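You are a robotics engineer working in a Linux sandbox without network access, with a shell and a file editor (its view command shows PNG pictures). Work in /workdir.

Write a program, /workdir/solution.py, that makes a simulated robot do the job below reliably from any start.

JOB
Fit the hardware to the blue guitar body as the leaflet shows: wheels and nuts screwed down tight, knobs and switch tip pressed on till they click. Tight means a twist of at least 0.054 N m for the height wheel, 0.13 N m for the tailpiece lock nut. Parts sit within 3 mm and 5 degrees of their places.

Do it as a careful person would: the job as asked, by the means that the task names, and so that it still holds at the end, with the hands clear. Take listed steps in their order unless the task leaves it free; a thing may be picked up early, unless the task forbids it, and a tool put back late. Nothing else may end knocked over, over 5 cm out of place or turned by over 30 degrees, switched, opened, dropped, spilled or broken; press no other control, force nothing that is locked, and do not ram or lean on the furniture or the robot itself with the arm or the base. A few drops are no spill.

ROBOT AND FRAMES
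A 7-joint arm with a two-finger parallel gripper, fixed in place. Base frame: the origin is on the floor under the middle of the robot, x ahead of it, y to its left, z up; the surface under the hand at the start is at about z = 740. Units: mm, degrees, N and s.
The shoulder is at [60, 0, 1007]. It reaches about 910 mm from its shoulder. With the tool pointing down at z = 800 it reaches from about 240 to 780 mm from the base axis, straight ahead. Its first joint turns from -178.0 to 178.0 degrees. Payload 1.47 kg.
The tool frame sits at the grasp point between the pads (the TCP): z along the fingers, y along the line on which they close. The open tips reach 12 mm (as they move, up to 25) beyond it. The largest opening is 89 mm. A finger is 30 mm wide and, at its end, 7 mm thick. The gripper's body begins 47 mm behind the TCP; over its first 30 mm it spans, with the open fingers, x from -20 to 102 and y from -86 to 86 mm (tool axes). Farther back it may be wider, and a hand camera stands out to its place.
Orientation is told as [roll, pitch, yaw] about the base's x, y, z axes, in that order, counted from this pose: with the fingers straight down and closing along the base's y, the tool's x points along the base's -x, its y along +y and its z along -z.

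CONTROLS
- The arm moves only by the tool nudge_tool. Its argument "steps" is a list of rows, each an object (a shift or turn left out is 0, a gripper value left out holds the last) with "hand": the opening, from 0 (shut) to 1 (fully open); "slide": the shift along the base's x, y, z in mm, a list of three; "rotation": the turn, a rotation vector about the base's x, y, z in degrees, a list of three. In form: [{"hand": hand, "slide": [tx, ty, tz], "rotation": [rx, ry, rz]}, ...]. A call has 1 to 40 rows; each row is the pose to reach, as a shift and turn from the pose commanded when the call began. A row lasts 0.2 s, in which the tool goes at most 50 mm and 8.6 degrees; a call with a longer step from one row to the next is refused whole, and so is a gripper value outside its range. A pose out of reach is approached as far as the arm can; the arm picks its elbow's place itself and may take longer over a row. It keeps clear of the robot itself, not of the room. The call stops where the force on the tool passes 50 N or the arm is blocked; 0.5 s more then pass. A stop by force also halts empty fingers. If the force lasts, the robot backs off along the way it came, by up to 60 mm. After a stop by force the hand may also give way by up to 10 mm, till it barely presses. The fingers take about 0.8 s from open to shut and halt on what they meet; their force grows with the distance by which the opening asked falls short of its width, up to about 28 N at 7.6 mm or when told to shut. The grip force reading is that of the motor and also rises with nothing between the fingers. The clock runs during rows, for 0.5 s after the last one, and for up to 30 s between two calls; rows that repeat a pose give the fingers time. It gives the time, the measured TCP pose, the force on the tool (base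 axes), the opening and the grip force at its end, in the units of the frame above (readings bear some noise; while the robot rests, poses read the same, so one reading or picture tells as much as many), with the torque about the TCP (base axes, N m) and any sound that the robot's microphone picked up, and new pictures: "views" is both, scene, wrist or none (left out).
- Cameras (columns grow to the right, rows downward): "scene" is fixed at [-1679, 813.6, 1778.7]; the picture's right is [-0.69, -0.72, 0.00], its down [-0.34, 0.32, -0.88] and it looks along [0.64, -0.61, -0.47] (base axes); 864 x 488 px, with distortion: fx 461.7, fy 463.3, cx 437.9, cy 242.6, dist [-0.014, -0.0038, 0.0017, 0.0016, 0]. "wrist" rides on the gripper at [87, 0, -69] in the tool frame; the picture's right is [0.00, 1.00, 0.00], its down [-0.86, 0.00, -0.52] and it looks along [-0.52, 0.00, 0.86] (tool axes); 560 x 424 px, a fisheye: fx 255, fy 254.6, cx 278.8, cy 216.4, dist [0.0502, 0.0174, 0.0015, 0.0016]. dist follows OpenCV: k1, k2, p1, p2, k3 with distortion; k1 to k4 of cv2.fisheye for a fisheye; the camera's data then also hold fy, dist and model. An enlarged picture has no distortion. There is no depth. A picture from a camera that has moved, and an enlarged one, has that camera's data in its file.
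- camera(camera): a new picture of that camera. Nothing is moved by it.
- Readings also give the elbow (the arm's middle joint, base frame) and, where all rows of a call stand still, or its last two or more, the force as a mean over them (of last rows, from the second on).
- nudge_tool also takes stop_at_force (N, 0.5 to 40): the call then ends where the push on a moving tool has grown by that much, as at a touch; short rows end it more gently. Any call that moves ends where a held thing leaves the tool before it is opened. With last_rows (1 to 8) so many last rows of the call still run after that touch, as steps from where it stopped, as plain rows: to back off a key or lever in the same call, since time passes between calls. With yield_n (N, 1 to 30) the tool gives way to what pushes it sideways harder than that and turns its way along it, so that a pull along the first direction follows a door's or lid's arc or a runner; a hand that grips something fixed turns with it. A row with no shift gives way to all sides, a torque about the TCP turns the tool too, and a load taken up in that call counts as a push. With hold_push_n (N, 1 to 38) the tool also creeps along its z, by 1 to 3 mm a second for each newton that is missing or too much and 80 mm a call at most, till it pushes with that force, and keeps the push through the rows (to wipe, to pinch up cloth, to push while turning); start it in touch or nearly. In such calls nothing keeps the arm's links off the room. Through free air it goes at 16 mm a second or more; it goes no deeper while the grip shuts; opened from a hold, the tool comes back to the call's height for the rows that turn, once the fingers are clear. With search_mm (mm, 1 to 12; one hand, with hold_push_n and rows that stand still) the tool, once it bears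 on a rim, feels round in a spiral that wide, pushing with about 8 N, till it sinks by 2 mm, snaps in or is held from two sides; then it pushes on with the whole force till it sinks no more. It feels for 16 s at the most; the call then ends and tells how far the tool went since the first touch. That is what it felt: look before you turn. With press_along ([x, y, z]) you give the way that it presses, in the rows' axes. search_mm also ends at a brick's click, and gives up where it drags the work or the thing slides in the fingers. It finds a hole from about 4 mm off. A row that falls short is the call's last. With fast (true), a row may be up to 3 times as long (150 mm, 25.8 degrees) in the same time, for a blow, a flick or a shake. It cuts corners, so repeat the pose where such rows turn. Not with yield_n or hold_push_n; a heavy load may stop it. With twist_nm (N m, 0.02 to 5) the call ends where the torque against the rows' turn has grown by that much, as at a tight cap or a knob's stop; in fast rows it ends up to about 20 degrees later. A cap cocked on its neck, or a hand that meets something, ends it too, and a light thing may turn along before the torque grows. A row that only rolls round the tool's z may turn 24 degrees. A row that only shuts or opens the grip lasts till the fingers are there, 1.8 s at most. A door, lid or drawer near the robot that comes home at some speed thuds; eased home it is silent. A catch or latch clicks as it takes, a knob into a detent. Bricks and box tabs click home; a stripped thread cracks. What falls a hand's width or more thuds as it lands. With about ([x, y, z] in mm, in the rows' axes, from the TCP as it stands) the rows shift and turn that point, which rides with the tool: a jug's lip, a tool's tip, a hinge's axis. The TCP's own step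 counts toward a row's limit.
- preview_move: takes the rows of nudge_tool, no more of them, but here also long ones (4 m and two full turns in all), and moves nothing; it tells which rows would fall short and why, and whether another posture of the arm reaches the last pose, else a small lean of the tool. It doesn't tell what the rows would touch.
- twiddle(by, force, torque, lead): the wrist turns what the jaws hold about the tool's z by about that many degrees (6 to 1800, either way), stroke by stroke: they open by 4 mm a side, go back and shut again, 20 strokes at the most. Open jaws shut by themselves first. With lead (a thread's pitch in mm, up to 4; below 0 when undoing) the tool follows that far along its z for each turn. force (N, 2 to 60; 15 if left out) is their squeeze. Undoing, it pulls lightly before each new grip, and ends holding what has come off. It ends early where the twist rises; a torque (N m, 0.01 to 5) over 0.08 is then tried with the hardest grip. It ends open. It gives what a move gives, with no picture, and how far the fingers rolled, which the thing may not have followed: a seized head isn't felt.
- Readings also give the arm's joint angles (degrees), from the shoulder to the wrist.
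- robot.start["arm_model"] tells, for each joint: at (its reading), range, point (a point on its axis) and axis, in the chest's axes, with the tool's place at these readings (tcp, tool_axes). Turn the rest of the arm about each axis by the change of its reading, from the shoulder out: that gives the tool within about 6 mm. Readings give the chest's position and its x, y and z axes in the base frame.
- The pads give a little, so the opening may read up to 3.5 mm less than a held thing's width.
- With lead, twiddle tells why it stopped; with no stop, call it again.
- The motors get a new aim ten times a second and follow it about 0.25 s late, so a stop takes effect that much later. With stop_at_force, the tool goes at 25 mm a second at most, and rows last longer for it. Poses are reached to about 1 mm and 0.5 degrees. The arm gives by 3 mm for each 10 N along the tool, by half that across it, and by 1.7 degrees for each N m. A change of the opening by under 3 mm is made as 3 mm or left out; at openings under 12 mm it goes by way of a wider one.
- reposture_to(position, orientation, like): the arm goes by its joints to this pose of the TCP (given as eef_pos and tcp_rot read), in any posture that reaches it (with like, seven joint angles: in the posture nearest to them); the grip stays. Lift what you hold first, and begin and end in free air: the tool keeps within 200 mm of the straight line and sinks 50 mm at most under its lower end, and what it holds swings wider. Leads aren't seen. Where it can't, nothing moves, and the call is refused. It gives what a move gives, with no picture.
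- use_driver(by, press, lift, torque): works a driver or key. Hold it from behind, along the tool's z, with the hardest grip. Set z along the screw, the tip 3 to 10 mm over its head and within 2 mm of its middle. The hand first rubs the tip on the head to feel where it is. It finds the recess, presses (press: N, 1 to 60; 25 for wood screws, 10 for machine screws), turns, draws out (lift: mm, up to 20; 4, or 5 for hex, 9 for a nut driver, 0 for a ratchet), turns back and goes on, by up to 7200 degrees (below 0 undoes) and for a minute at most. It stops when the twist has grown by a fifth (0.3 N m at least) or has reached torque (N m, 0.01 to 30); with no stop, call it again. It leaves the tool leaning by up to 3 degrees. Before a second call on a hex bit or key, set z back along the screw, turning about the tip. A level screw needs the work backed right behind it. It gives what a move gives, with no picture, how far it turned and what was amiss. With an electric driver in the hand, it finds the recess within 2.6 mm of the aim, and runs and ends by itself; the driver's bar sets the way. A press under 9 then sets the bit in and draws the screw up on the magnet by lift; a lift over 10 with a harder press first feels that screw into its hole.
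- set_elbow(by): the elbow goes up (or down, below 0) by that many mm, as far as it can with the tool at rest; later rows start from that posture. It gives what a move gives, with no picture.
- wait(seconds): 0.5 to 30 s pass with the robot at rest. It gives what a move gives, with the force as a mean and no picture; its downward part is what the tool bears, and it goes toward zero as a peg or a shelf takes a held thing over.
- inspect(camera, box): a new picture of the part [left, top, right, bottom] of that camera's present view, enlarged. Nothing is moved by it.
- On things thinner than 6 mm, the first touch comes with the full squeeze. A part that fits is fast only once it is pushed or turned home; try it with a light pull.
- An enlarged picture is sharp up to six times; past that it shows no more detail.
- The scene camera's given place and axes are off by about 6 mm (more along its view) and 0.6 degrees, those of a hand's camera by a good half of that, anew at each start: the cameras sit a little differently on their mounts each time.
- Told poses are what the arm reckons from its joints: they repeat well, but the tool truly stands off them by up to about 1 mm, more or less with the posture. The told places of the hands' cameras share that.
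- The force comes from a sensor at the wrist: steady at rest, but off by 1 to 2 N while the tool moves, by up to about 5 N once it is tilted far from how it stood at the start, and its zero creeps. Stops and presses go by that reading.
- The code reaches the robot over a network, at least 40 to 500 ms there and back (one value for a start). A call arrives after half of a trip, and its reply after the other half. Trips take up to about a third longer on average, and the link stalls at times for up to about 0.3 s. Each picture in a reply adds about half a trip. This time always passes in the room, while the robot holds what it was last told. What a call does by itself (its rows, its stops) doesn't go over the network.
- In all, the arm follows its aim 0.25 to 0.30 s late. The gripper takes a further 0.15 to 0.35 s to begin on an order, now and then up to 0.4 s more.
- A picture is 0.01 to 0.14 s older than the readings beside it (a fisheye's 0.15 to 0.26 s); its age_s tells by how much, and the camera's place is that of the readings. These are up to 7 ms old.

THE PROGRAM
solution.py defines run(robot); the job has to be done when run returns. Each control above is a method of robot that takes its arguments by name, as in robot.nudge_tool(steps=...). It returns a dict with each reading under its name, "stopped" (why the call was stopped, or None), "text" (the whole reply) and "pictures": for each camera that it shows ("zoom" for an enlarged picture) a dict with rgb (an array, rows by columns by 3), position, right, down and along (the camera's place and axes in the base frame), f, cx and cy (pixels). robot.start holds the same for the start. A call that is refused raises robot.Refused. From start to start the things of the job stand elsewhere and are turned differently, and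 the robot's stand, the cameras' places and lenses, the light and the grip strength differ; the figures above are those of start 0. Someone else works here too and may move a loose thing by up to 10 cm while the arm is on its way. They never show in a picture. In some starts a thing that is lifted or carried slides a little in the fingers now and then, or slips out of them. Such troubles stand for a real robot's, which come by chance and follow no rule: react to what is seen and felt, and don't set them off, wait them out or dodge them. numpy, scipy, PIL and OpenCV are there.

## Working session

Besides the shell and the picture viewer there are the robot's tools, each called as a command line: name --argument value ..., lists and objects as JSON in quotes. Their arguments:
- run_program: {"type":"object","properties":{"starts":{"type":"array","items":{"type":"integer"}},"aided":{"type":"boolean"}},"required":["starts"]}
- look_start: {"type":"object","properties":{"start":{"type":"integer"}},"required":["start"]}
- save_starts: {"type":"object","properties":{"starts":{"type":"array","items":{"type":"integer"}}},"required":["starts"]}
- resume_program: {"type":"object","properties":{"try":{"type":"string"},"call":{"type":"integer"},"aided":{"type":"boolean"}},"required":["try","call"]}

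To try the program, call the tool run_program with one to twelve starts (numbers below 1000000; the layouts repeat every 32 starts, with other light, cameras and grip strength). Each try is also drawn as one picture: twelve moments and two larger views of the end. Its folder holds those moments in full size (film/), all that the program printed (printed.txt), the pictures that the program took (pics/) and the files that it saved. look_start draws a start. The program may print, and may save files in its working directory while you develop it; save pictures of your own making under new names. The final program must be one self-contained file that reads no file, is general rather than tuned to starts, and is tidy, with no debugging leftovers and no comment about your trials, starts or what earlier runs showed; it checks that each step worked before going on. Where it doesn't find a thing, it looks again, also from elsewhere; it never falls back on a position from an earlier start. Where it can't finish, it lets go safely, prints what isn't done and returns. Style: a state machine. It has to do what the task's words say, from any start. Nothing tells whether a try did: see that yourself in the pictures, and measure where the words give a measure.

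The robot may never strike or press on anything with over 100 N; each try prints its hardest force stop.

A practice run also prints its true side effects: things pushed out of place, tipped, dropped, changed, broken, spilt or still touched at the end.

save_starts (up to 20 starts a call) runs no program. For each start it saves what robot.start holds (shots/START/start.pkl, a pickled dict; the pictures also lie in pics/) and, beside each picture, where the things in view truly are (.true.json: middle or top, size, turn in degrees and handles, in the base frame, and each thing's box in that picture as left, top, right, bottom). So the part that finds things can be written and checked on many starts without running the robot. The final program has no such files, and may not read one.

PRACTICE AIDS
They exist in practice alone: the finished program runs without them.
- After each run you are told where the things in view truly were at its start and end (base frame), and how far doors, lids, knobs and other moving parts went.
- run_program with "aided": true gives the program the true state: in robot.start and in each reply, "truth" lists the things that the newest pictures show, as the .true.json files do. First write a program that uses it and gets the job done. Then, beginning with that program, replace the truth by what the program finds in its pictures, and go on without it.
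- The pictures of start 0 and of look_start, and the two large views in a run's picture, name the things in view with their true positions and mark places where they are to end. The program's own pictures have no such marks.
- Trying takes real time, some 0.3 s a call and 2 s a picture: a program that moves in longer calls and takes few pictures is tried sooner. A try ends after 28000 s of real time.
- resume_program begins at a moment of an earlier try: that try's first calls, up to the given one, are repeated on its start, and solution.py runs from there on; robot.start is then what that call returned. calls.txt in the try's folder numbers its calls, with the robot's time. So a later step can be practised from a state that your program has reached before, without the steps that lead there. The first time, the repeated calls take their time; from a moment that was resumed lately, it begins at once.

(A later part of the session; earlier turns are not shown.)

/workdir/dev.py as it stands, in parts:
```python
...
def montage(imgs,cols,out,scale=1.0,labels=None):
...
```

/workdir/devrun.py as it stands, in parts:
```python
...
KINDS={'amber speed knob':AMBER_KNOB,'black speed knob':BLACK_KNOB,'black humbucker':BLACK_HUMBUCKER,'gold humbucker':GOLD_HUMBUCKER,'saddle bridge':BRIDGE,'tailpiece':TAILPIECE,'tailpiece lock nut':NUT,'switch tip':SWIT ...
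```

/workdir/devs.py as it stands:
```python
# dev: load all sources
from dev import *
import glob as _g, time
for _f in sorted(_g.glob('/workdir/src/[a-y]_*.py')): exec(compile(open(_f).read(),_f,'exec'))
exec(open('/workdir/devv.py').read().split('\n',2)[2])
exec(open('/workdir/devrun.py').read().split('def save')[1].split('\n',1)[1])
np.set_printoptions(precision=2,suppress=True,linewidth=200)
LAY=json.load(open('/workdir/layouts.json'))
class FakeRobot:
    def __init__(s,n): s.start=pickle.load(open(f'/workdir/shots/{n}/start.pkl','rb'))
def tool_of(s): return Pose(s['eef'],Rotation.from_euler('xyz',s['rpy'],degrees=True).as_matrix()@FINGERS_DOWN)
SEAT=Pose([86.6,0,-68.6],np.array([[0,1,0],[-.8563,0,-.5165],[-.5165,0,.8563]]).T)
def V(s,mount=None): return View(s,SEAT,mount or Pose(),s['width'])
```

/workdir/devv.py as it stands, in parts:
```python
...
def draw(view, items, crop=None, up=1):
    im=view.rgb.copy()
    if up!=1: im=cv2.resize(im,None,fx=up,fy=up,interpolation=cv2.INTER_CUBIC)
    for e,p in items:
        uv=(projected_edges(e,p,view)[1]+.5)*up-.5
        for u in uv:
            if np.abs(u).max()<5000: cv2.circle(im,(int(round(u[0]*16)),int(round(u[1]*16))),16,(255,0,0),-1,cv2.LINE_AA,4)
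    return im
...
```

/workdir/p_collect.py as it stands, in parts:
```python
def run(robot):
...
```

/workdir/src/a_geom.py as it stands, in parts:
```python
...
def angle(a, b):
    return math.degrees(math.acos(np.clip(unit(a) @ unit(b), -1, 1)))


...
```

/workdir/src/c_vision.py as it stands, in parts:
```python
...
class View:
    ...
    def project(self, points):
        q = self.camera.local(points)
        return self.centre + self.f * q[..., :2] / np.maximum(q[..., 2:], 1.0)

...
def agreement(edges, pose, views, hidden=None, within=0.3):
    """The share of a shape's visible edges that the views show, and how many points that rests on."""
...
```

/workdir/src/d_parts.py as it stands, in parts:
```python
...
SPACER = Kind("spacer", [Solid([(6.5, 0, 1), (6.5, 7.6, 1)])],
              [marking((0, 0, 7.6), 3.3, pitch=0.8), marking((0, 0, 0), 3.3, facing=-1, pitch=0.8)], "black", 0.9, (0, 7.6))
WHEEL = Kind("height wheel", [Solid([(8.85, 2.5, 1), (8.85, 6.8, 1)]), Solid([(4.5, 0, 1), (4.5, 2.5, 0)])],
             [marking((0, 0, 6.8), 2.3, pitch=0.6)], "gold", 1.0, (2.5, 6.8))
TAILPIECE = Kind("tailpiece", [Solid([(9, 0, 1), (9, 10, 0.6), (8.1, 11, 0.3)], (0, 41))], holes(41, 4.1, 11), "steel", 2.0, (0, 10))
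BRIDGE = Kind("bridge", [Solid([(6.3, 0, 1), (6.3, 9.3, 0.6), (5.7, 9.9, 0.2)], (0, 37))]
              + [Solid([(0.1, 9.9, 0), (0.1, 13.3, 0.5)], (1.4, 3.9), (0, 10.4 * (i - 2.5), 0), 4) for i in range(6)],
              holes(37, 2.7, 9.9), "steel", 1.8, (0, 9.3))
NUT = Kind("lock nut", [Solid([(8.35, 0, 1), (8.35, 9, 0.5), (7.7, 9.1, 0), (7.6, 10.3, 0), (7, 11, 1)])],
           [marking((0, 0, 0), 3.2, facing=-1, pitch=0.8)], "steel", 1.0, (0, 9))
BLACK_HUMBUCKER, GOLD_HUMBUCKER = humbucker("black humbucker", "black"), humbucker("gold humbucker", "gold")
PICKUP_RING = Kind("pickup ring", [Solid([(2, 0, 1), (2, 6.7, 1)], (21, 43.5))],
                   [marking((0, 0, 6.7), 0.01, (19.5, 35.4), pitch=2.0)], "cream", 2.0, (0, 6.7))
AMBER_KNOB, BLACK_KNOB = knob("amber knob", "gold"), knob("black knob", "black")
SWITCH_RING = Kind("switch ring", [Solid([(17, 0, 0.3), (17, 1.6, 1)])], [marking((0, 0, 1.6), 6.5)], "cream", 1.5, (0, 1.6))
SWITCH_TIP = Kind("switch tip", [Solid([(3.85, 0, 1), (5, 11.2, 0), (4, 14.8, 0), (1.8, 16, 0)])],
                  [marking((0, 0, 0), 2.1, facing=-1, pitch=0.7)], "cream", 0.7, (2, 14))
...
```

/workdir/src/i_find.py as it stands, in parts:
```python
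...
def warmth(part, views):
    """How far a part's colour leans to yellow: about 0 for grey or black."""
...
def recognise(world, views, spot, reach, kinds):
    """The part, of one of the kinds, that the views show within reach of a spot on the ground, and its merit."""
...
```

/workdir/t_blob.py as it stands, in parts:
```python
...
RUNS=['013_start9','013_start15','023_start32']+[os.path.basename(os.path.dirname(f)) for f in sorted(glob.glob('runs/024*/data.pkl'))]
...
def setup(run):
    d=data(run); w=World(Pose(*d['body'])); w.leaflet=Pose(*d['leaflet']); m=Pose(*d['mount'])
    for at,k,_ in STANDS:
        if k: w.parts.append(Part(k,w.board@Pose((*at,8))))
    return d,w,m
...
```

run_program --starts '[33,35,37,38,42,45,46]' --aided true

```text
start 33: the program ran to its end; ended at 231 s after 127 calls; force stops 0; side effects: none; picture: runs/024_start33/film.png
truly, at the start (base frame, mm): gold humbucker middle [220.0, 771.0, 766.0], turned -45.0 degrees; pickup ring middle [139.0, 690.0, 764.0], turned -45.0 degrees; black humbucker middle [258.0, 590.0, 766.0], turned -32.0 degrees; pickup ring middle [195.0, 634.0, 764.0], turned -45.0 degrees; saddle bridge middle [-19.0, 615.0, 747.0], turned 129.0 degrees; tailpiece middle [59.0, 561.0, 758.0], turned -45.0 degrees; tailpiece spacer middle [571.0, 161.0, 765.0], turned -45.0 degrees; tailpiece spacer middle [610.0, 122.0, 765.0], turned -45.0 degrees; switch ring middle [637.0, 50.0, 762.0], turned -45.0 degrees; height wheel middle [531.0, 121.0, 764.0], turned -45.0 degrees; tailpiece lock nut middle [739.0, 350.0, 745.0], turned 3.0 degrees; height wheel middle [570.0, 82.0, 764.0], turned -45.0 degrees; tailpiece lock nut middle [468.0, 99.0, 749.0], turned -79.0 degrees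; amber speed knob middle [662.0, 297.0, 760.0], turned -153.0 degrees; amber speed knob middle [677.0, 191.0, 760.0], turned 80.0 degrees; black speed knob middle [715.0, 387.0, 747.0], turned 148.0 degrees
truly, at the end (base frame, mm): gold humbucker middle [220.0, 771.0, 766.0], turned -45.0 degrees; pickup ring middle [139.0, 690.0, 764.0], turned -45.0 degrees; black humbucker middle [258.0, 590.0, 766.0], turned -32.0 degrees; pickup ring middle [195.0, 634.0, 764.0], turned -45.0 degrees; saddle bridge middle [-19.0, 615.0, 747.0], turned 129.0 degrees; tailpiece middle [59.0, 561.0, 758.0], turned -45.0 degrees; tailpiece spacer middle [571.0, 161.0, 765.0], turned -45.0 degrees; tailpiece spacer middle [610.0, 122.0, 765.0], turned -45.0 degrees; switch ring middle [637.0, 50.0, 762.0], turned -45.0 degrees; height wheel middle [531.0, 121.0, 764.0], turned -45.0 degrees; tailpiece lock nut middle [739.0, 350.0, 745.0], turned 3.0 degrees; height wheel middle [570.0, 82.0, 764.0], turned -45.0 degrees; tailpiece lock nut middle [468.0, 99.0, 749.0], turned -79.0 degrees; amber speed knob middle [662.0, 297.0, 760.0], turned -153.0 degrees; amber speed knob middle [677.0, 191.0, 760.0], turned 80.0 degrees; black speed knob middle [715.0, 387.0, 747.0], turned 148.0 degrees
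1 -45.080222509393536 swivel max 37.7 j7 diff 11.90033732328096

start 35: the program ran to its end; ended at 232 s after 139 calls; force stops 0; side effects: none; picture: runs/024_start35/film.png
truly, at the start (base frame, mm): gold humbucker middle [624.0, 403.0, 766.0], turned 117.0 degrees; pickup ring middle [486.0, 390.0, 764.0], turned -90.0 degrees; black humbucker middle [634.0, 257.0, 766.0], turned 163.0 degrees; pickup ring middle [486.0, 310.0, 764.0], turned -90.0 degrees; saddle bridge middle [312.0, 428.0, 760.0], turned -149.0 degrees; tailpiece middle [371.0, 320.0, 758.0], turned -90.0 degrees; tailpiece spacer middle [418.0, -290.0, 765.0], turned -90.0 degrees; tailpiece spacer middle [418.0, -345.0, 765.0], turned -90.0 degrees; switch ring middle [386.0, -415.0, 762.0], turned -90.0 degrees; height wheel middle [361.0, -290.0, 764.0], turned -90.0 degrees; tailpiece lock nut middle [615.0, -244.0, 758.0], turned 93.0 degrees; height wheel middle [361.0, -345.0, 764.0], turned -90.0 degrees; tailpiece lock nut middle [305.0, -246.0, 748.0], turned 90.0 degrees; amber speed knob middle [659.0, -306.0, 760.0], turned -23.0 degrees; amber speed knob middle [300.0, -167.0, 753.0], turned -153.0 degrees; black speed knob middle [459.0, -340.0, 760.0], turned -166.0 degrees
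truly, at the end (base frame, mm): gold humbucker middle [624.0, 403.0, 766.0], turned 117.0 degrees; pickup ring middle [486.0, 390.0, 764.0], turned -90.0 degrees; black humbucker middle [634.0, 257.0, 766.0], turned 163.0 degrees; pickup ring middle [486.0, 310.0, 764.0], turned -90.0 degrees; saddle bridge middle [312.0, 428.0, 760.0], turned -149.0 degrees; tailpiece middle [371.0, 320.0, 758.0], turned -90.0 degrees; tailpiece spacer middle [418.0, -290.0, 765.0], turned -90.0 degrees; tailpiece spacer middle [418.0, -345.0, 765.0], turned -90.0 degrees; switch ring middle [386.0, -415.0, 762.0], turned -90.0 degrees; height wheel middle [361.0, -290.0, 764.0], turned -90.0 degrees; tailpiece lock nut middle [615.0, -244.0, 758.0], turned 93.0 degrees; height wheel middle [361.0, -345.0, 764.0], turned -90.0 degrees; tailpiece lock nut middle [305.0, -246.0, 748.0], turned 90.0 degrees; amber speed knob middle [659.0, -306.0, 760.0], turned -23.0 degrees; amber speed knob middle [300.0, -167.0, 753.0], turned -153.0 degrees; black speed knob middle [459.0, -340.0, 760.0], turned -166.0 degrees
3 -89.97918742547725 swivel max 45.2 j7 diff 18.691506808126583

start 37: the program ran to its end; ended at 235 s after 148 calls; force stops 0; side effects: none; picture: runs/024_start37/film.png
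truly, at the start (base frame, mm): gold humbucker middle [180.0, 713.0, 766.0], turned 12.0 degrees; pickup ring middle [33.0, 655.0, 764.0], turned -45.0 degrees; black humbucker middle [173.0, 572.0, 766.0], turned -62.0 degrees; pickup ring middle [89.0, 598.0, 764.0], turned -45.0 degrees; saddle bridge middle [76.0, 340.0, 747.0], turned -141.0 degrees; tailpiece middle [-43.0, 532.0, 758.0], turned 92.0 degrees; tailpiece spacer middle [465.0, 126.0, 765.0], turned -45.0 degrees; tailpiece spacer middle [504.0, 87.0, 765.0], turned -45.0 degrees; switch ring middle [531.0, 15.0, 762.0], turned -45.0 degrees; height wheel middle [425.0, 86.0, 764.0], turned -45.0 degrees; height wheel middle [464.0, 47.0, 764.0], turned -45.0 degrees; tailpiece lock nut middle [385.0, 38.0, 745.0], turned -162.0 degrees; amber speed knob middle [604.0, 195.0, 760.0], turned 4.0 degrees; amber speed knob middle [318.0, 108.0, 754.0], turned 140.0 degrees; black speed knob middle [642.0, 306.0, 754.0], turned -147.0 degrees; black speed knob middle [617.0, 264.0, 760.0], turned 71.0 degrees
truly, at the end (base frame, mm): gold humbucker middle [180.0, 713.0, 766.0], turned 12.0 degrees; pickup ring middle [33.0, 655.0, 764.0], turned -45.0 degrees; pickup ring middle [89.0, 598.0, 764.0], turned -45.0 degrees; saddle bridge middle [76.0, 340.0, 747.0], turned -141.0 degrees; tailpiece middle [-43.0, 532.0, 758.0], turned 92.0 degrees; tailpiece spacer middle [465.0, 126.0, 765.0], turned -45.0 degrees; tailpiece spacer middle [504.0, 87.0, 765.0], turned -45.0 degrees; switch ring middle [531.0, 15.0, 762.0], turned -45.0 degrees; height wheel middle [425.0, 86.0, 764.0], turned -45.0 degrees; tailpiece lock nut middle [567.0, 158.0, 758.0], turned -137.0 degrees; height wheel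 middle [464.0, 47.0, 764.0], turned -45.0 degrees; tailpiece lock nut middle [385.0, 38.0, 745.0], turned -162.0 degrees; amber speed knob middle [604.0, 195.0, 760.0], turned 4.0 degrees; amber speed knob middle [318.0, 108.0, 754.0], turned 140.0 degrees; black speed knob middle [642.0, 306.0, 754.0], turned -147.0 degrees; black speed knob middle [617.0, 264.0, 760.0], turned 71.0 degrees
5 -45.1051552109158 swivel max 30.6 j7 diff 14.950348915442873

start 38: the program ran to its end; ended at 202 s after 123 calls; force stops 0; side effects: none; picture: runs/024_start38/film.png
truly, at the start (base frame, mm): gold humbucker middle [220.0, 630.0, 766.0], turned -45.0 degrees; pickup ring middle [139.0, 549.0, 764.0], turned -45.0 degrees; black humbucker middle [350.0, 544.0, 766.0], turned 133.0 degrees; pickup ring middle [195.0, 492.0, 764.0], turned -45.0 degrees; saddle bridge middle [141.0, 646.0, 754.0], turned -8.0 degrees; tailpiece middle [37.0, 486.0, 758.0], turned -2.0 degrees; tailpiece spacer middle [571.0, 20.0, 765.0], turned -45.0 degrees; tailpiece spacer middle [610.0, -19.0, 765.0], turned -45.0 degrees; switch ring middle [637.0, -91.0, 762.0], turned -45.0 degrees; height wheel middle [531.0, -21.0, 764.0], turned -45.0 degrees; tailpiece lock nut middle [438.0, -39.0, 745.0], turned -94.0 degrees; height wheel middle [570.0, -59.0, 764.0], turned -45.0 degrees; tailpiece lock nut middle [357.0, 41.0, 745.0], turned -66.0 degrees; amber speed knob middle [692.0, 126.0, 760.0], turned -78.0 degrees; amber speed knob middle [657.0, 12.0, 760.0], turned 68.0 degrees; black speed knob middle [682.0, 178.0, 760.0], turned -41.0 degrees
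truly, at the end (base frame, mm): gold humbucker middle [220.0, 630.0, 766.0], turned -45.0 degrees; tailpiece middle [37.0, 486.0, 758.0], turned -2.0 degrees; tailpiece spacer middle [571.0, 20.0, 765.0], turned -45.0 degrees; tailpiece spacer middle [610.0, -19.0, 765.0], turned -45.0 degrees; switch ring middle [637.0, -91.0, 762.0], turned -45.0 degrees; height wheel middle [531.0, -21.0, 764.0], turned -45.0 degrees; tailpiece lock nut middle [438.0, -39.0, 745.0], turned -94.0 degrees; height wheel middle [570.0, -59.0, 764.0], turned -45.0 degrees; tailpiece lock nut middle [357.0, 41.0, 745.0], turned -66.0 degrees; amber speed knob middle [692.0, 126.0, 760.0], turned -78.0 degrees; amber speed knob middle [657.0, 12.0, 760.0], turned 68.0 degrees; black speed knob middle [682.0, 178.0, 760.0], turned -41.0 degrees; black speed knob middle [718.0, 240.0, 747.0], turned -61.0 degrees; switch tip middle [787.0, -35.0, 745.0], turned -109.0 degrees; guitar body middle [425.0, 261.0, 788.0], turned -45.0 degrees; body work board middle [425.0, 262.0, 752.0], turned -45.0 degrees
6 -45.02858237066728 swivel max 45.8 j7 diff 15.35171561895016

start 42: the program ran to its end; ended at 251 s after 161 calls; force stops 0; side effects: none; picture: runs/024_start42/film.png
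truly, at the start (base frame, mm): gold humbucker middle [585.0, 503.0, 762.0], turned 63.0 degrees; pickup ring middle [486.0, 440.0, 764.0], turned -90.0 degrees; black humbucker middle [601.0, 360.0, 766.0], turned -90.0 degrees; pickup ring middle [486.0, 360.0, 764.0], turned -90.0 degrees; saddle bridge middle [315.0, 493.0, 757.0], turned 61.0 degrees; tailpiece middle [345.0, 389.0, 758.0], turned 136.0 degrees; tailpiece spacer middle [418.0, -240.0, 765.0], turned -90.0 degrees; tailpiece spacer middle [418.0, -295.0, 765.0], turned -90.0 degrees; switch ring middle [386.0, -365.0, 762.0], turned -90.0 degrees; height wheel middle [361.0, -240.0, 764.0], turned -90.0 degrees; tailpiece lock nut middle [485.0, -285.0, 758.0], turned 44.0 degrees; height wheel middle [361.0, -295.0, 764.0], turned -90.0 degrees; tailpiece lock nut middle [326.0, -283.0, 758.0], turned -49.0 degrees; amber speed knob middle [300.0, -170.0, 753.0], turned 140.0 degrees; amber speed knob middle [657.0, -263.0, 760.0], turned 136.0 degrees; black speed knob middle [597.0, -294.0, 760.0], turned 113.0 degrees
truly, at the end (base frame, mm): gold humbucker middle [585.0, 503.0, 762.0], turned 63.0 degrees; pickup ring middle [486.0, 440.0, 764.0], turned -90.0 degrees; black humbucker middle [601.0, 360.0, 766.0], turned -90.0 degrees; pickup ring middle [486.0, 360.0, 764.0], turned -90.0 degrees; saddle bridge middle [315.0, 493.0, 757.0], turned 61.0 degrees; tailpiece middle [345.0, 389.0, 758.0], turned 136.0 degrees; tailpiece spacer middle [418.0, -240.0, 765.0], turned -90.0 degrees; tailpiece spacer middle [418.0, -295.0, 765.0], turned -90.0 degrees; switch ring middle [386.0, -365.0, 762.0], turned -90.0 degrees; height wheel middle [361.0, -240.0, 764.0], turned -90.0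 degrees; tailpiece lock nut middle [485.0, -285.0, 758.0], turned 44.0 degrees; height wheel middle [361.0, -295.0, 764.0], turned -90.0 degrees; tailpiece lock nut middle [326.0, -283.0, 758.0], turned -49.0 degrees; amber speed knob middle [300.0, -170.0, 753.0], turned 140.0 degrees; amber speed knob middle [657.0, -263.0, 760.0], turned 136.0 degrees; black speed knob middle [597.0, -294.0, 760.0], turned 113.0 degrees
10 -89.94386319345864 swivel max 26.1 j7 diff 14.128288018105888

start 45: the program ran to its end; ended at 188 s after 120 calls; force stops 0; side effects: none; picture: runs/024_start45/film.png
truly, at the start (base frame, mm): gold humbucker middle [755.0, 457.0, 760.0], turned 97.0 degrees; pickup ring middle [586.0, 390.0, 764.0], turned -90.0 degrees; black humbucker middle [628.0, 240.0, 766.0], turned 71.0 degrees; pickup ring middle [586.0, 310.0, 764.0], turned -90.0 degrees; saddle bridge middle [685.0, 424.0, 760.0], turned -163.0 degrees; tailpiece middle [390.0, 240.0, 745.0], turned -1.0 degrees; switch ring middle [486.0, -415.0, 762.0], turned -90.0 degrees; height wheel middle [461.0, -290.0, 764.0], turned -90.0 degrees; tailpiece lock nut middle [398.0, -356.0, 745.0], turned 172.0 degrees; height wheel middle [461.0, -345.0, 764.0], turned -90.0 degrees; tailpiece lock nut middle [505.0, -254.0, 758.0], turned -145.0 degrees; amber speed knob middle [575.0, -283.0, 760.0], turned 175.0 degrees; amber speed knob middle [737.0, -295.0, 760.0], turned -81.0 degrees; black speed knob middle [733.0, -250.0, 760.0], turned -12.0 degrees; black speed knob middle [627.0, -344.0, 760.0], turned -59.0 degrees
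truly, at the end (base frame, mm): gold humbucker middle [755.0, 457.0, 760.0], turned 97.0 degrees; pickup ring middle [586.0, 390.0, 764.0], turned -90.0 degrees; black humbucker middle [628.0, 240.0, 766.0], turned 71.0 degrees; pickup ring middle [586.0, 310.0, 764.0], turned -90.0 degrees; saddle bridge middle [685.0, 424.0, 760.0], turned -163.0 degrees; tailpiece middle [390.0, 240.0, 745.0], turned -1.0 degrees; tailpiece spacer middle [518.0, -345.0, 765.0], turned -90.0 degrees; switch ring middle [486.0, -415.0, 762.0], turned -90.0 degrees; height wheel middle [461.0, -290.0, 764.0], turned -90.0 degrees; tailpiece lock nut middle [398.0, -356.0, 745.0], turned 172.0 degrees; height wheel middle [461.0, -345.0, 764.0], turned -90.0 degrees; tailpiece lock nut middle [505.0, -254.0, 758.0], turned -145.0 degrees; amber speed knob middle [575.0, -283.0, 760.0], turned 175.0 degrees; amber speed knob middle [737.0, -295.0, 760.0], turned -81.0 degrees; black speed knob middle [733.0, -250.0, 760.0], turned -12.0 degrees; black speed knob middle [627.0, -344.0, 760.0], turned -59.0 degrees
13 -89.97386089142051 swivel max 27.3 j7 diff 17.29290313421104

start 46: the program ran to its end; ended at 225 s after 128 calls; force stops 0; side effects: none; picture: runs/024_start46/film.png
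truly, at the start (base frame, mm): gold humbucker middle [645.0, 404.0, 761.0], turned -77.0 degrees; pickup ring middle [486.0, 340.0, 764.0], turned -90.0 degrees; black humbucker middle [596.0, 190.0, 766.0], turned -53.0 degrees; pickup ring middle [486.0, 260.0, 764.0], turned -90.0 degrees; saddle bridge middle [338.0, 395.0, 757.0], turned -48.0 degrees; tailpiece middle [371.0, 270.0, 758.0], turned -90.0 degrees; tailpiece spacer middle [418.0, -340.0, 765.0], turned -90.0 degrees; tailpiece spacer middle [418.0, -395.0, 765.0], turned -90.0 degrees; switch ring middle [386.0, -465.0, 762.0], turned -90.0 degrees; height wheel middle [361.0, -340.0, 764.0], turned -90.0 degrees; tailpiece lock nut middle [299.0, -166.0, 748.0], turned -93.0 degrees; height wheel middle [361.0, -395.0, 764.0], turned -90.0 degrees; tailpiece lock nut middle [559.0, -392.0, 758.0], turned -108.0 degrees; amber speed knob middle [677.0, -292.0, 747.0], turned 105.0 degrees; amber speed knob middle [322.0, -354.0, 760.0], turned -160.0 degrees; black speed knob middle [516.0, -383.0, 760.0], turned 26.0 degrees
truly, at the end (base frame, mm): gold humbucker middle [645.0, 404.0, 761.0], turned -77.0 degrees; black humbucker middle [596.0, 190.0, 766.0], turned -53.0 degrees; saddle bridge middle [338.0, 395.0, 757.0], turned -48.0 degrees; tailpiece middle [371.0, 270.0, 758.0], turned -90.0 degrees; tailpiece spacer middle [418.0, -340.0, 765.0], turned -90.0 degrees; tailpiece spacer middle [418.0, -395.0, 765.0], turned -90.0 degrees; switch ring middle [386.0, -465.0, 762.0], turned -90.0 degrees; height wheel middle [361.0, -340.0, 764.0], turned -90.0 degrees; tailpiece lock nut middle [299.0, -166.0, 748.0], turned -93.0 degrees; height wheel middle [361.0, -395.0, 764.0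], turned -90.0 degrees; tailpiece lock nut middle [559.0, -392.0, 758.0], turned -108.0 degrees; amber speed knob middle [677.0, -292.0, 747.0], turned 105.0 degrees; amber speed knob middle [322.0, -354.0, 760.0], turned -160.0 degrees; black speed knob middle [516.0, -383.0, 760.0], turned 26.0 degrees; black speed knob middle [625.0, -334.0, 760.0], turned 51.0 degrees; switch tip middle [329.0, -441.0, 758.0], turned -118.0 degrees
14 -89.9456858209521 swivel max 41.9 j7 diff 14.849122400746367
```

```bash
cd /workdir; rm /tmp/a.png; ./py t_blob.py
```

```text
013_start9 board [ 0.87 -0.25  0.  ] [0. 0. 0.]
013_start15 board [0.66 0.18 0.  ] [ 0.  0. -0.]
023_start32 board [ 0.28  0.11 -0.  ] [ 0.   -0.   -0.03]
024_start33 board [ 1.   -0.26 -0.  ] [-0.    0.    0.06]
024_start35 board [ 0.47 -0.11 -0.  ] [-0.    0.    0.09]
024_start37 board [ 0.49 -0.09 -0.  ] [ 0.    0.   -0.06]
024_start38 board [-0.88  0.33 -0.  ] [-0. -0.  0.]
024_start42 board [ 1.36  0.23 -0.  ] [-0.    0.   -0.01]
024_start45 board [-0.94  0.19  0.  ] [0. 0. 0.]
024_start46 board [ 0.4  -0.36 -0.  ] [-0.    0.    0.03]
```

View /tmp/a.png

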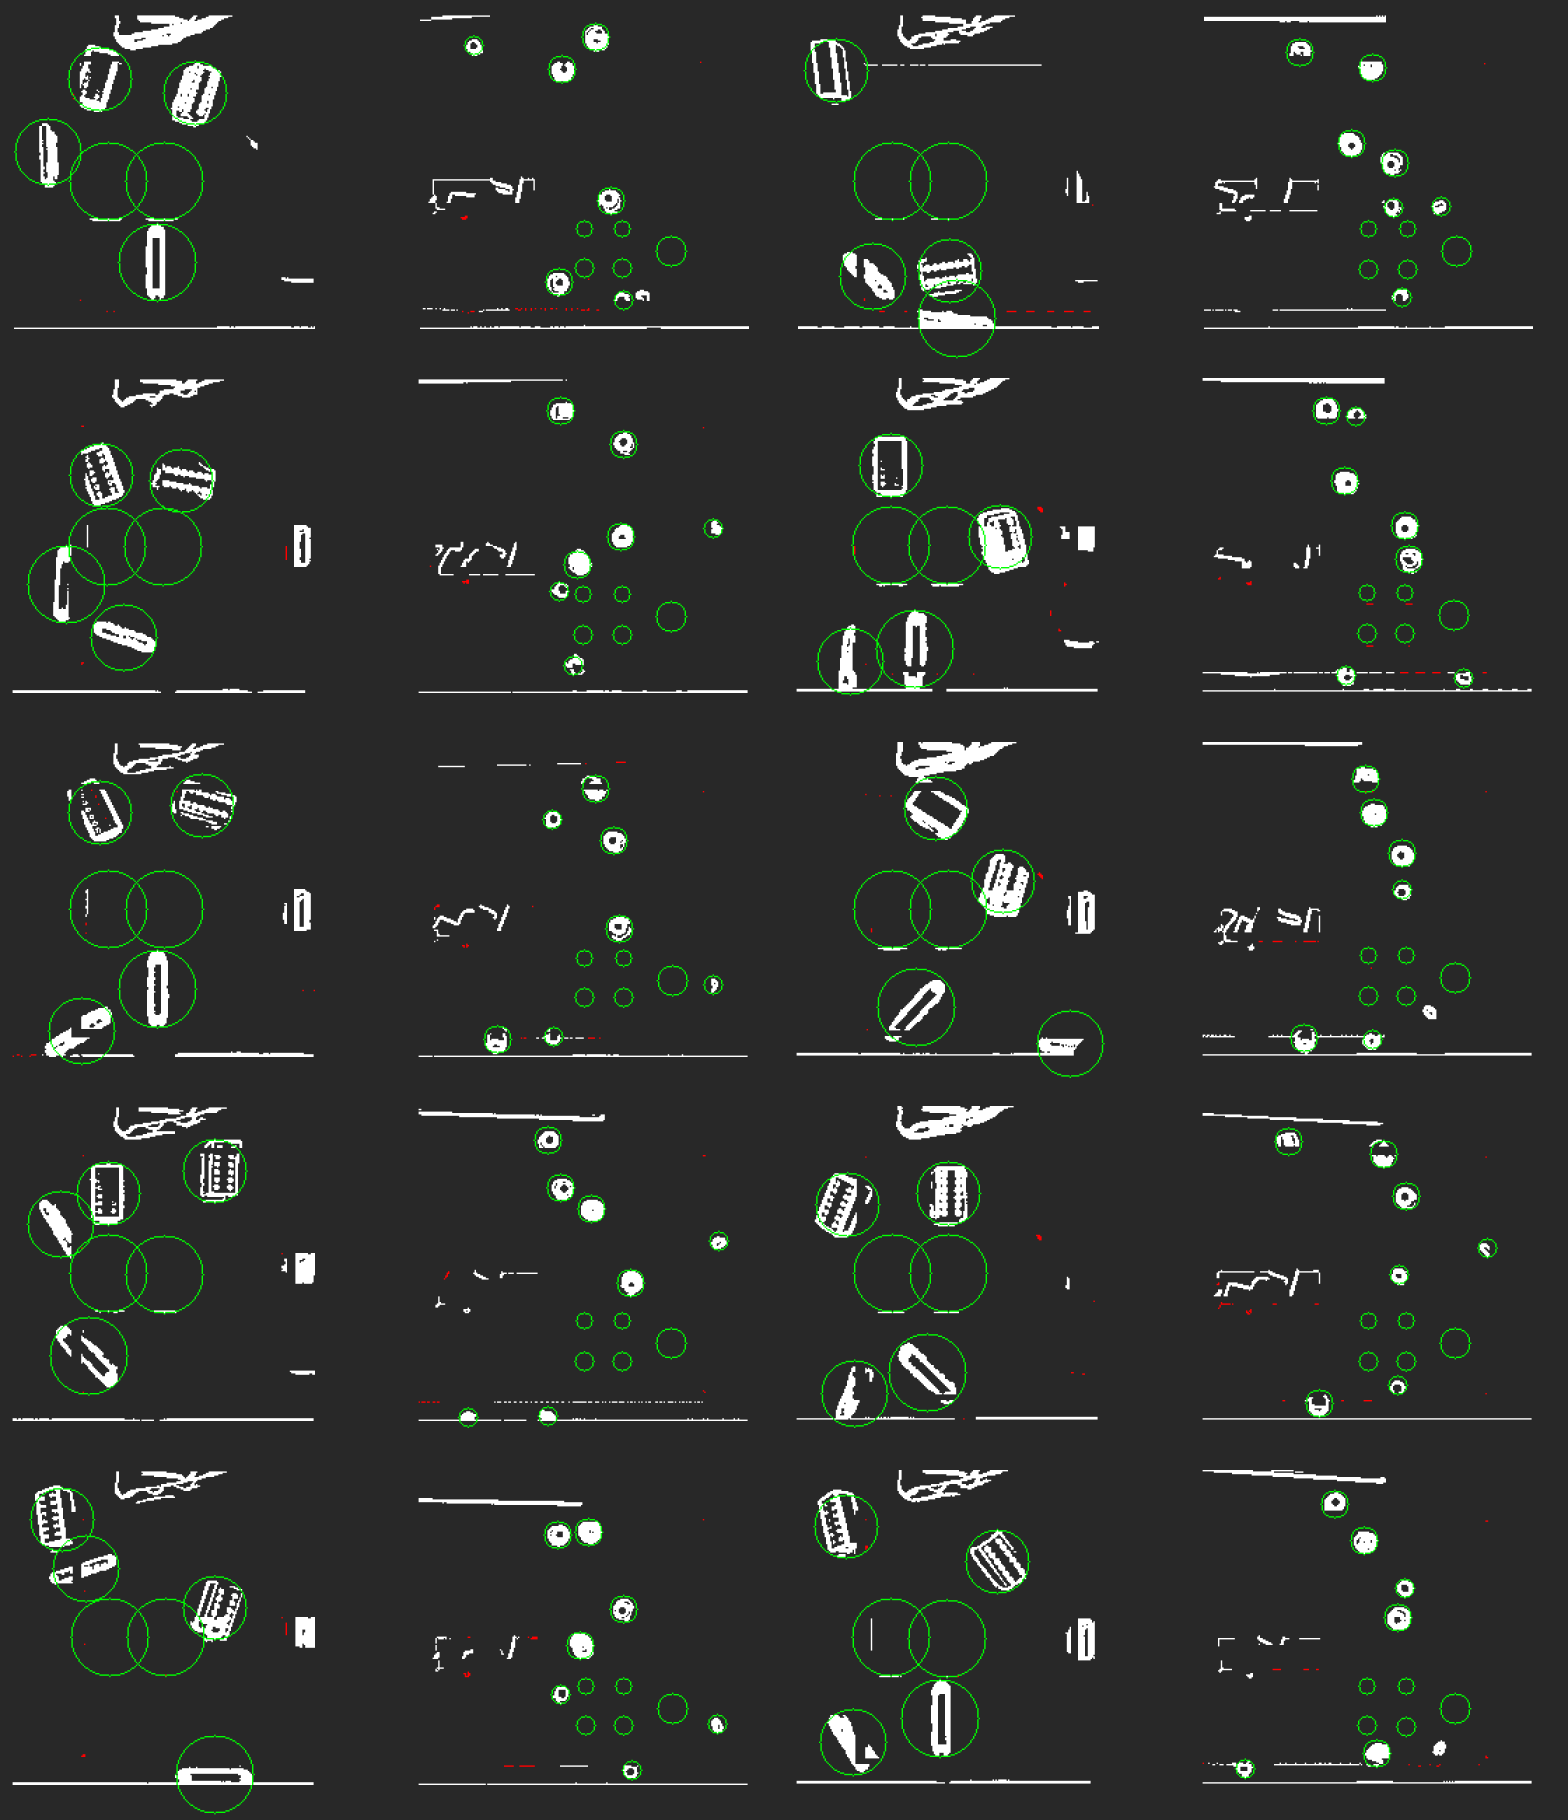

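```bash
cd /workdir; cat > t_rec.py <<'E'
from t_blob import *
from multiprocessing import Pool
LOOSE=[AMBER_KNOB,NUT,SWITCH_TIP,WHEEL,SPACER,SWITCH_RING,GOLD_HUMBUCKER,BRIDGE,TAILPIECE,PICKUP_RING]
def one(run):
    cv2.setNumThreads(1)
    d,w,m=setup(run); rng=np.random.default_rng(0); out=[]
    for i,(name,c,y,tl) in enumerate(d['things']):
        views=[V(s,m) for s in d['shots'] if s['tag']==f'part{i}']
        if not views: continue
        k=KINDS[name]; big=k.radius>25; t=time.time()
        spot=np.array(c,float)+[*rng.uniform(-1,1,2)*(12 if big else 5),0]
        res=recognise(w,views,spot,24 if big else 12,LOOSE if big else LOOSE[:6])
        b=res[0]; p=b[3]; other=[r for r in res if r[3].kind is not p.kind][0]; alt=[r for r in res if r[3].kind is p.kind and angle(r[3].pose.axis,p.pose.axis)>25]
        tilt=angle(p.pose.axis,Z); ok=p.kind.edges_of==k.edges_of and abs(tilt-tl)<6 and np.linalg.norm(p.centre-c)<3.5
        out.append(f"{'  ' if ok else 'XX'} {run[9:]:>2} {i:2} {name[:14]:14} T{tl:3} {p.kind.name[:9]:9} T{tilt:5.1f} d{np.linalg.norm(p.centre-c):4.1f} m{b[0]:5.0f} sh{b[1]:.2f} gap{b[2]:5.1f} w{warmth(p,views):5.2f} | {other[3].kind.name[:9]:9} {other[0]:4.0f} {other[1]:.2f} | alt {alt[0][0] if alt else 0:4.0f} | {time.time()-t:.1f}s")
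    return out
if __name__=='__main__':
    with Pool(2) as P: R=sum(P.map(one,RUNS),[])
    open('/tmp/rec.txt','w').write('\n'.join(R)+'\n')
    print('\n'.join(r for r in R if r.startswith('XX'))); print(len(R))
E
export OMP_NUM_THREADS=1 OPENBLAS_NUM_THREADS=1; time ./py t_rec.py; sort -k4,5 /tmp/rec.txt | awk 'NR%4==0' | cut -c1-130
```

```text
XX  9  1 pickup ring    T  0 switch ri T110.8 d26.8 m    3 sh0.33 gap  0.1 w 0.04 | switch ti   -1 0.29 | alt   -6 | 2.4s
XX  9  5 tailpiece      T  0 tailpiece T179.3 d 1.6 m   65 sh0.47 gap -1.5 w-0.04 | switch ti   -6 0.17 | alt   54 | 2.8s
XX  9  6 tailpiece spac T  0 spacer    T  5.3 d 7.3 m   14 sh0.45 gap  0.2 w-0.01 | lock nut    10 0.36 | alt   13 | 1.2s
XX  9  9 height wheel   T  0 lock nut  T 40.1 d 2.1 m    3 sh0.32 gap  3.1 w 0.26 | switch ti   -3 0.24 | alt    1 | 1.2s
XX 15  1 pickup ring    T  0 pickup ri T  0.6 d 5.5 m  111 sh0.49 gap  1.8 w 0.08 | switch ti   -1 0.28 | alt   31 | 4.0s
XX 15  2 black humbucke T  0 gold humb T178.3 d 3.0 m    7 sh0.32 gap -1.3 w 0.03 | switch ti   -2 0.25 | alt  -32 | 3.2s
XX 15  5 tailpiece      T 90 tailpiece T 91.7 d 3.7 m   50 sh0.43 gap -1.5 w-0.00 | bridge      28 0.36 | alt   32 | 5.8s
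XX 15 12 tailpiece spac T  0 spacer    T  2.7 d 7.4 m   13 sh0.44 gap  0.5 w 0.01 | lock nut     9 0.36 | alt   13 | 1.2s
XX 15 14 height wheel   T  0 lock nut  T 42.3 d 2.2 m    4 sh0.33 gap  2.7 w 0.39 | switch ti   -2 0.26 | alt    3 | 1.3s
XX 32  1 pickup ring    T  0 switch ri T111.2 d34.2 m   19 sh0.49 gap -1.6 w 0.00 | pickup ri    3 0.31 | alt  -15 | 4.1s
XX 32  6 tailpiece spac T  0 spacer    T178.6 d 6.6 m   11 sh0.42 gap  1.2 w-0.12 | lock nut     7 0.34 | alt   11 | 1.2s
XX 32  9 height wheel   T  0 lock nut  T160.8 d 0.9 m   -0 sh0.30 gap  2.7 w 0.23 | switch ti   -3 0.24 | alt   -2 | 1.2s
XX 33  5 tailpiece      T  0 tailpiece T178.0 d 1.3 m  119 sh0.61 gap -1.4 w-0.00 | pickup ri   22 0.37 | alt  108 | 6.3s
XX 35  4 saddle bridge  T  0 bridge    T179.1 d 3.2 m   44 sh0.39 gap -3.2 w 0.01 | switch ti   -0 0.29 | alt   41 | 11.7s
XX 35  5 tailpiece      T  0 tailpiece T179.4 d 1.0 m   89 sh0.52 gap -1.1 w 0.00 | switch ti   -5 0.20 | alt   81 | 2.5s
XX 37  1 pickup ring    T  0 pickup ri T 13.0 d 4.7 m   38 sh0.37 gap -1.7 w 0.05 | gold humb   29 0.40 | alt   29 | 3.5s
XX 37  2 black humbucke T  0 gold humb T178.2 d 2.3 m   34 sh0.41 gap -2.2 w 0.02 | switch ti   -4 0.24 | alt   22 | 2.5s
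XX 37  5 tailpiece      T  0 tailpiece T170.9 d 1.0 m   87 sh0.55 gap -1.9 w-0.03 | bridge      48 0.41 | alt   57 | 5.3s
XX 37  8 height wheel   T  0 lock nut  T 38.7 d 2.7 m    6 sh0.34 gap  3.4 w 0.37 | switch ti   -3 0.25 | alt    5 | 1.2s
XX 37 16 tailpiece spac T  0 spacer    T  4.5 d 7.8 m   16 sh0.47 gap  0.4 w 0.02 | lock nut     8 0.35 | alt   16 | 1.1s
XX 38  4 saddle bridge  T 15 bridge    T168.7 d 4.1 m   58 sh0.42 gap -1.5 w 0.02 | switch ti    3 0.36 | alt   15 | 7.3s
XX 42  1 pickup ring    T  0 gold humb T178.5 d 2.2 m   38 sh0.42 gap -3.3 w 0.05 | bridge       5 0.31 | alt    6 | 2.6s
XX 42  6 tailpiece spac T  0 spacer    T179.0 d 7.3 m   15 sh0.47 gap  1.0 w 0.03 | lock nut     9 0.35 | alt   15 | 1.2s
XX 42  9 height wheel   T  0 lock nut  T136.3 d 1.7 m    3 sh0.32 gap  2.7 w 0.36 | switch ti   -2 0.25 | alt    3 | 1.2s
XX 45  0 gold humbucker T 24 gold humb T149.2 d 3.2 m   44 sh0.46 gap  0.8 w 0.47 | tailpiece    4 0.31 | alt   43 | 11.2s
XX 45  4 saddle bridge  T  0 bridge    T179.7 d 5.0 m  110 sh0.52 gap -4.1 w 0.01 | lock nut     7 0.35 | alt  103 | 6.5s
XX 46  0 gold humbucker T 34 gold humb T150.5 d 3.1 m    9 sh0.33 gap  1.1 w 0.45 | switch ri    5 0.36 | alt    7 | 12.1s
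127
   45  5 tailpiece      T  0 tailpiece T  2.4 d 0.9 m  111 sh0.56 gap -1.0 w 0.00 | switch ti    1 0.32 | alt   50 | 5.4s
    9  4 saddle bridge  T 90 bridge    T 90.0 d 1.5 m   95 sh0.48 gap -0.9 w-0.03 | pickup ri    7 0.34 | alt   52 | 4.9s
   37  4 saddle bridge  T  0 bridge    T  1.9 d 1.1 m  125 sh0.55 gap  0.0 w-0.02 | pickup ri   24 0.37 | alt   79 | 7.0s
XX 46  0 gold humbucker T 34 gold humb T150.5 d 3.1 m    9 sh0.33 gap  1.1 w 0.45 | switch ri    5 0.36 | alt    7 | 12.1s
XX 37  8 height wheel   T  0 lock nut  T 38.7 d 2.7 m    6 sh0.34 gap  3.4 w 0.37 | switch ti   -3 0.25 | alt    5 | 1.2s
   33  2 black humbucke T  0 gold humb T  1.1 d 1.7 m  112 sh0.57 gap -1.0 w 0.02 | switch ri    0 0.30 | alt   86 | 3.0s
   45  2 black humbucke T  0 gold humb T  0.6 d 1.5 m   17 sh0.34 gap  0.1 w 0.06 | switch ti   -3 0.25 | alt    2 | 2.5s
   32  0 gold humbucker T  0 gold humb T  0.5 d 1.6 m  106 sh0.55 gap  0.3 w 0.30 | switch ri   -1 0.29 | alt   75 | 4.6s
   38  0 gold humbucker T  0 gold humb T  0.8 d 0.7 m  136 sh0.62 gap -0.4 w 0.35 | switch ri   17 0.47 | alt   86 | 2.9s
   15  7 tailpiece lock T  0 lock nut  T  1.3 d 1.2 m   58 sh0.64 gap -0.8 w-0.02 | spacer       6 0.37 | alt    0 | 1.3s
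   33 11 tailpiece lock T 42 lock nut  T 42.1 d 1.1 m   41 sh0.56 gap  0.4 w-0.02 | spacer      10 0.42 | alt   20 | 1.4s
   37  9 tailpiece lock T  0 lock nut  T  1.0 d 1.3 m   60 sh0.65 gap -0.2 w-0.02 | spacer       7 0.38 | alt    0 | 1.2s
   45 10 tailpiece lock T  0 lock nut  T  0.4 d 1.0 m   54 sh0.62 gap -0.4 w 0.01 | spacer      14 0.45 | alt    0 | 1.3s
   38 10 tailpiece lock T180 lock nut  T179.9 d 1.8 m   34 sh0.52 gap -0.3 w 0.00 | height wh    4 0.33 | alt   15 | 1.1s
XX 32  1 pickup ring    T  0 switch ri T111.2 d34.2 m   19 sh0.49 gap -1.6 w 0.00 | pickup ri    3 0.31 | alt  -15 | 4.1s
   15  6 switch ring    T  0 switch ri T  3.2 d 0.9 m   84 sh0.73 gap  7.1 w 0.10 | switch ti   15 0.58 | alt    0 | 1.2s
XX 35  4 saddle bridge  T  0 bridge    T179.1 d 3.2 m   44 sh0.39 gap -3.2 w 0.01 | switch ti   -0 0.29 | alt   41 | 11.7s
    9 13 amber speed kn T  0 amber kno T  0.5 d 0.9 m   65 sh0.65 gap  0.3 w 0.49 | lock nut    17 0.40 | alt   12 | 1.2s
   15  9 amber speed kn T  0 amber kno T  0.3 d 1.2 m  116 sh0.93 gap  0.2 w 0.47 | lock nut    20 0.42 | alt    0 | 1.2s
   32 14 amber speed kn T  0 amber kno T  0.0 d 1.7 m   87 sh0.77 gap  0.7 w 0.38 | lock nut    15 0.39 | alt   13 | 1.2s
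   33 13 amber speed kn T  0 amber kno T  0.1 d 1.7 m   85 sh0.76 gap  1.1 w 0.41 | switch ti   -2 0.25 | alt   23 | 1.2s
   35 14 amber speed kn T 43 amber kno T 42.8 d 1.1 m   85 sh0.78 gap  0.1 w 0.51 | switch ti    8 0.44 | alt   23 | 1.4s
   37 13 amber speed kn T 46 amber kno T 45.5 d 1.6 m   95 sh0.84 gap  1.0 w 0.55 | switch ti    7 0.42 | alt   15 | 1.1s
   38 14 amber speed kn T  0 amber kno T  0.3 d 1.4 m  117 sh0.94 gap  0.4 w 0.51 | lock nut    21 0.42 | alt   22 | 1.2s
   42 14 amber speed kn T  0 amber kno T  0.3 d 1.5 m   91 sh0.79 gap  0.7 w 0.61 | lock nut     4 0.33 | alt    0 | 1.3s
   45 14 amber speed kn T  0 amber kno T  0.2 d 1.3 m   83 sh0.75 gap -0.0 w 0.51 | lock nut    19 0.41 | alt    0 | 1.2s
   46 14 amber speed kn T  0 amber kno T  0.2 d 1.7 m   92 sh0.80 gap  0.3 w 0.60 | lock nut     6 0.34 | alt   16 | 1.3s
XX 15  5 tailpiece      T 90 tailpiece T 91.7 d 3.7 m   50 sh0.43 gap -1.5 w-0.00 | bridge      28 0.36 | alt   32 | 5.8s
XX  9  6 tailpiece spac T  0 spacer    T  5.3 d 7.3 m   14 sh0.45 gap  0.2 w-0.01 | lock nut    10 0.36 | alt   13 | 1.2s
XX 42  6 tailpiece spac T  0 spacer    T179.0 d 7.3 m   15 sh0.47 gap  1.0 w 0.03 | lock nut     9 0.35 | alt   15 | 1.2s
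   35 17 switch tip     T 88 switch ti T 85.5 d 1.4 m   24 sh0.71 gap -9.4 w 0.15 | switch ri    5 0.36 | alt    9 | 1.3s
real	3m27.670s
user	5m57.642s
sys	0m0.540s
```

```bash
cd /workdir; cat > t_ov.py <<'E'
from t_blob import *
ims=[];lab=[]
for a in sys.argv[1:]:
    r,i=a.split(':'); run=[x for x in RUNS if x.endswith('start'+r)][0]; i=int(i)
    d,w,m=setup(run); name,c,y,tl=d['things'][i]; k=KINDS[name]
    views=[V(s,m) for s in d['shots'] if s['tag']==f'part{i}']
    res=recognise(w,views,np.array(c,float),16,[k]); res=[r for r in res if abs(angle(r[3].pose.axis,Z)-tl)<20] or res; p=res[0][3]
    print(a,name,res[0][:3],[round(agreement(k.edges,p.pose,[v],by_hand)[0],2) for v in views],[round(agreement(k.edges,p.pose,[v],by_hand,.6)[0],2) for v in views])
    for j,v in enumerate(views[:2]):
        u=np.clip(v.project(p.centre).astype(int),190,370); sl=np.s_[u[1]-190:u[1]+190,u[0]-190:u[0]+190]
        ims+=[v.rgb[sl],draw(v,[(k.edges,p.pose)])[sl]]; lab+=[a,'']
montage(ims,4,'/tmp/a.png',1,lab)
E
./py t_ov.py 15:2 35:5 35:4 46:0
```

```text
15:2 black humbucker (np.float64(143.79284652020254), np.float64(0.6308117634667236), np.float64(-0.5938536033728496)) [np.float64(0.66), np.float64(0.54), np.float64(0.67)] [np.float64(0.85), np.float64(0.72), np.float64(0.9)]
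35:5 tailpiece (np.float64(83.95182445035007), np.float64(0.49454308153178606), np.float64(-0.6159867584755148)) [np.float64(0.49), np.float64(0.49), np.float64(0.48)] [np.float64(0.75), np.float64(0.74), np.float64(0.74)]
35:4 saddle bridge (np.float64(77.09946251966355), np.float64(0.44959150663497), np.float64(0.7915937921734439)) [np.float64(0.52), np.float64(0.41), np.float64(0.39)] [np.float64(0.69), np.float64(0.65), np.float64(0.6)]
46:0 gold humbucker (np.float64(-9.489470313491204), np.float64(0.2779143437234495), np.float64(-0.9494136200888761)) [np.float64(0.22), np.float64(0.34), np.float64(0.26)] [np.float64(0.36), np.float64(0.48), np.float64(0.42)]
```

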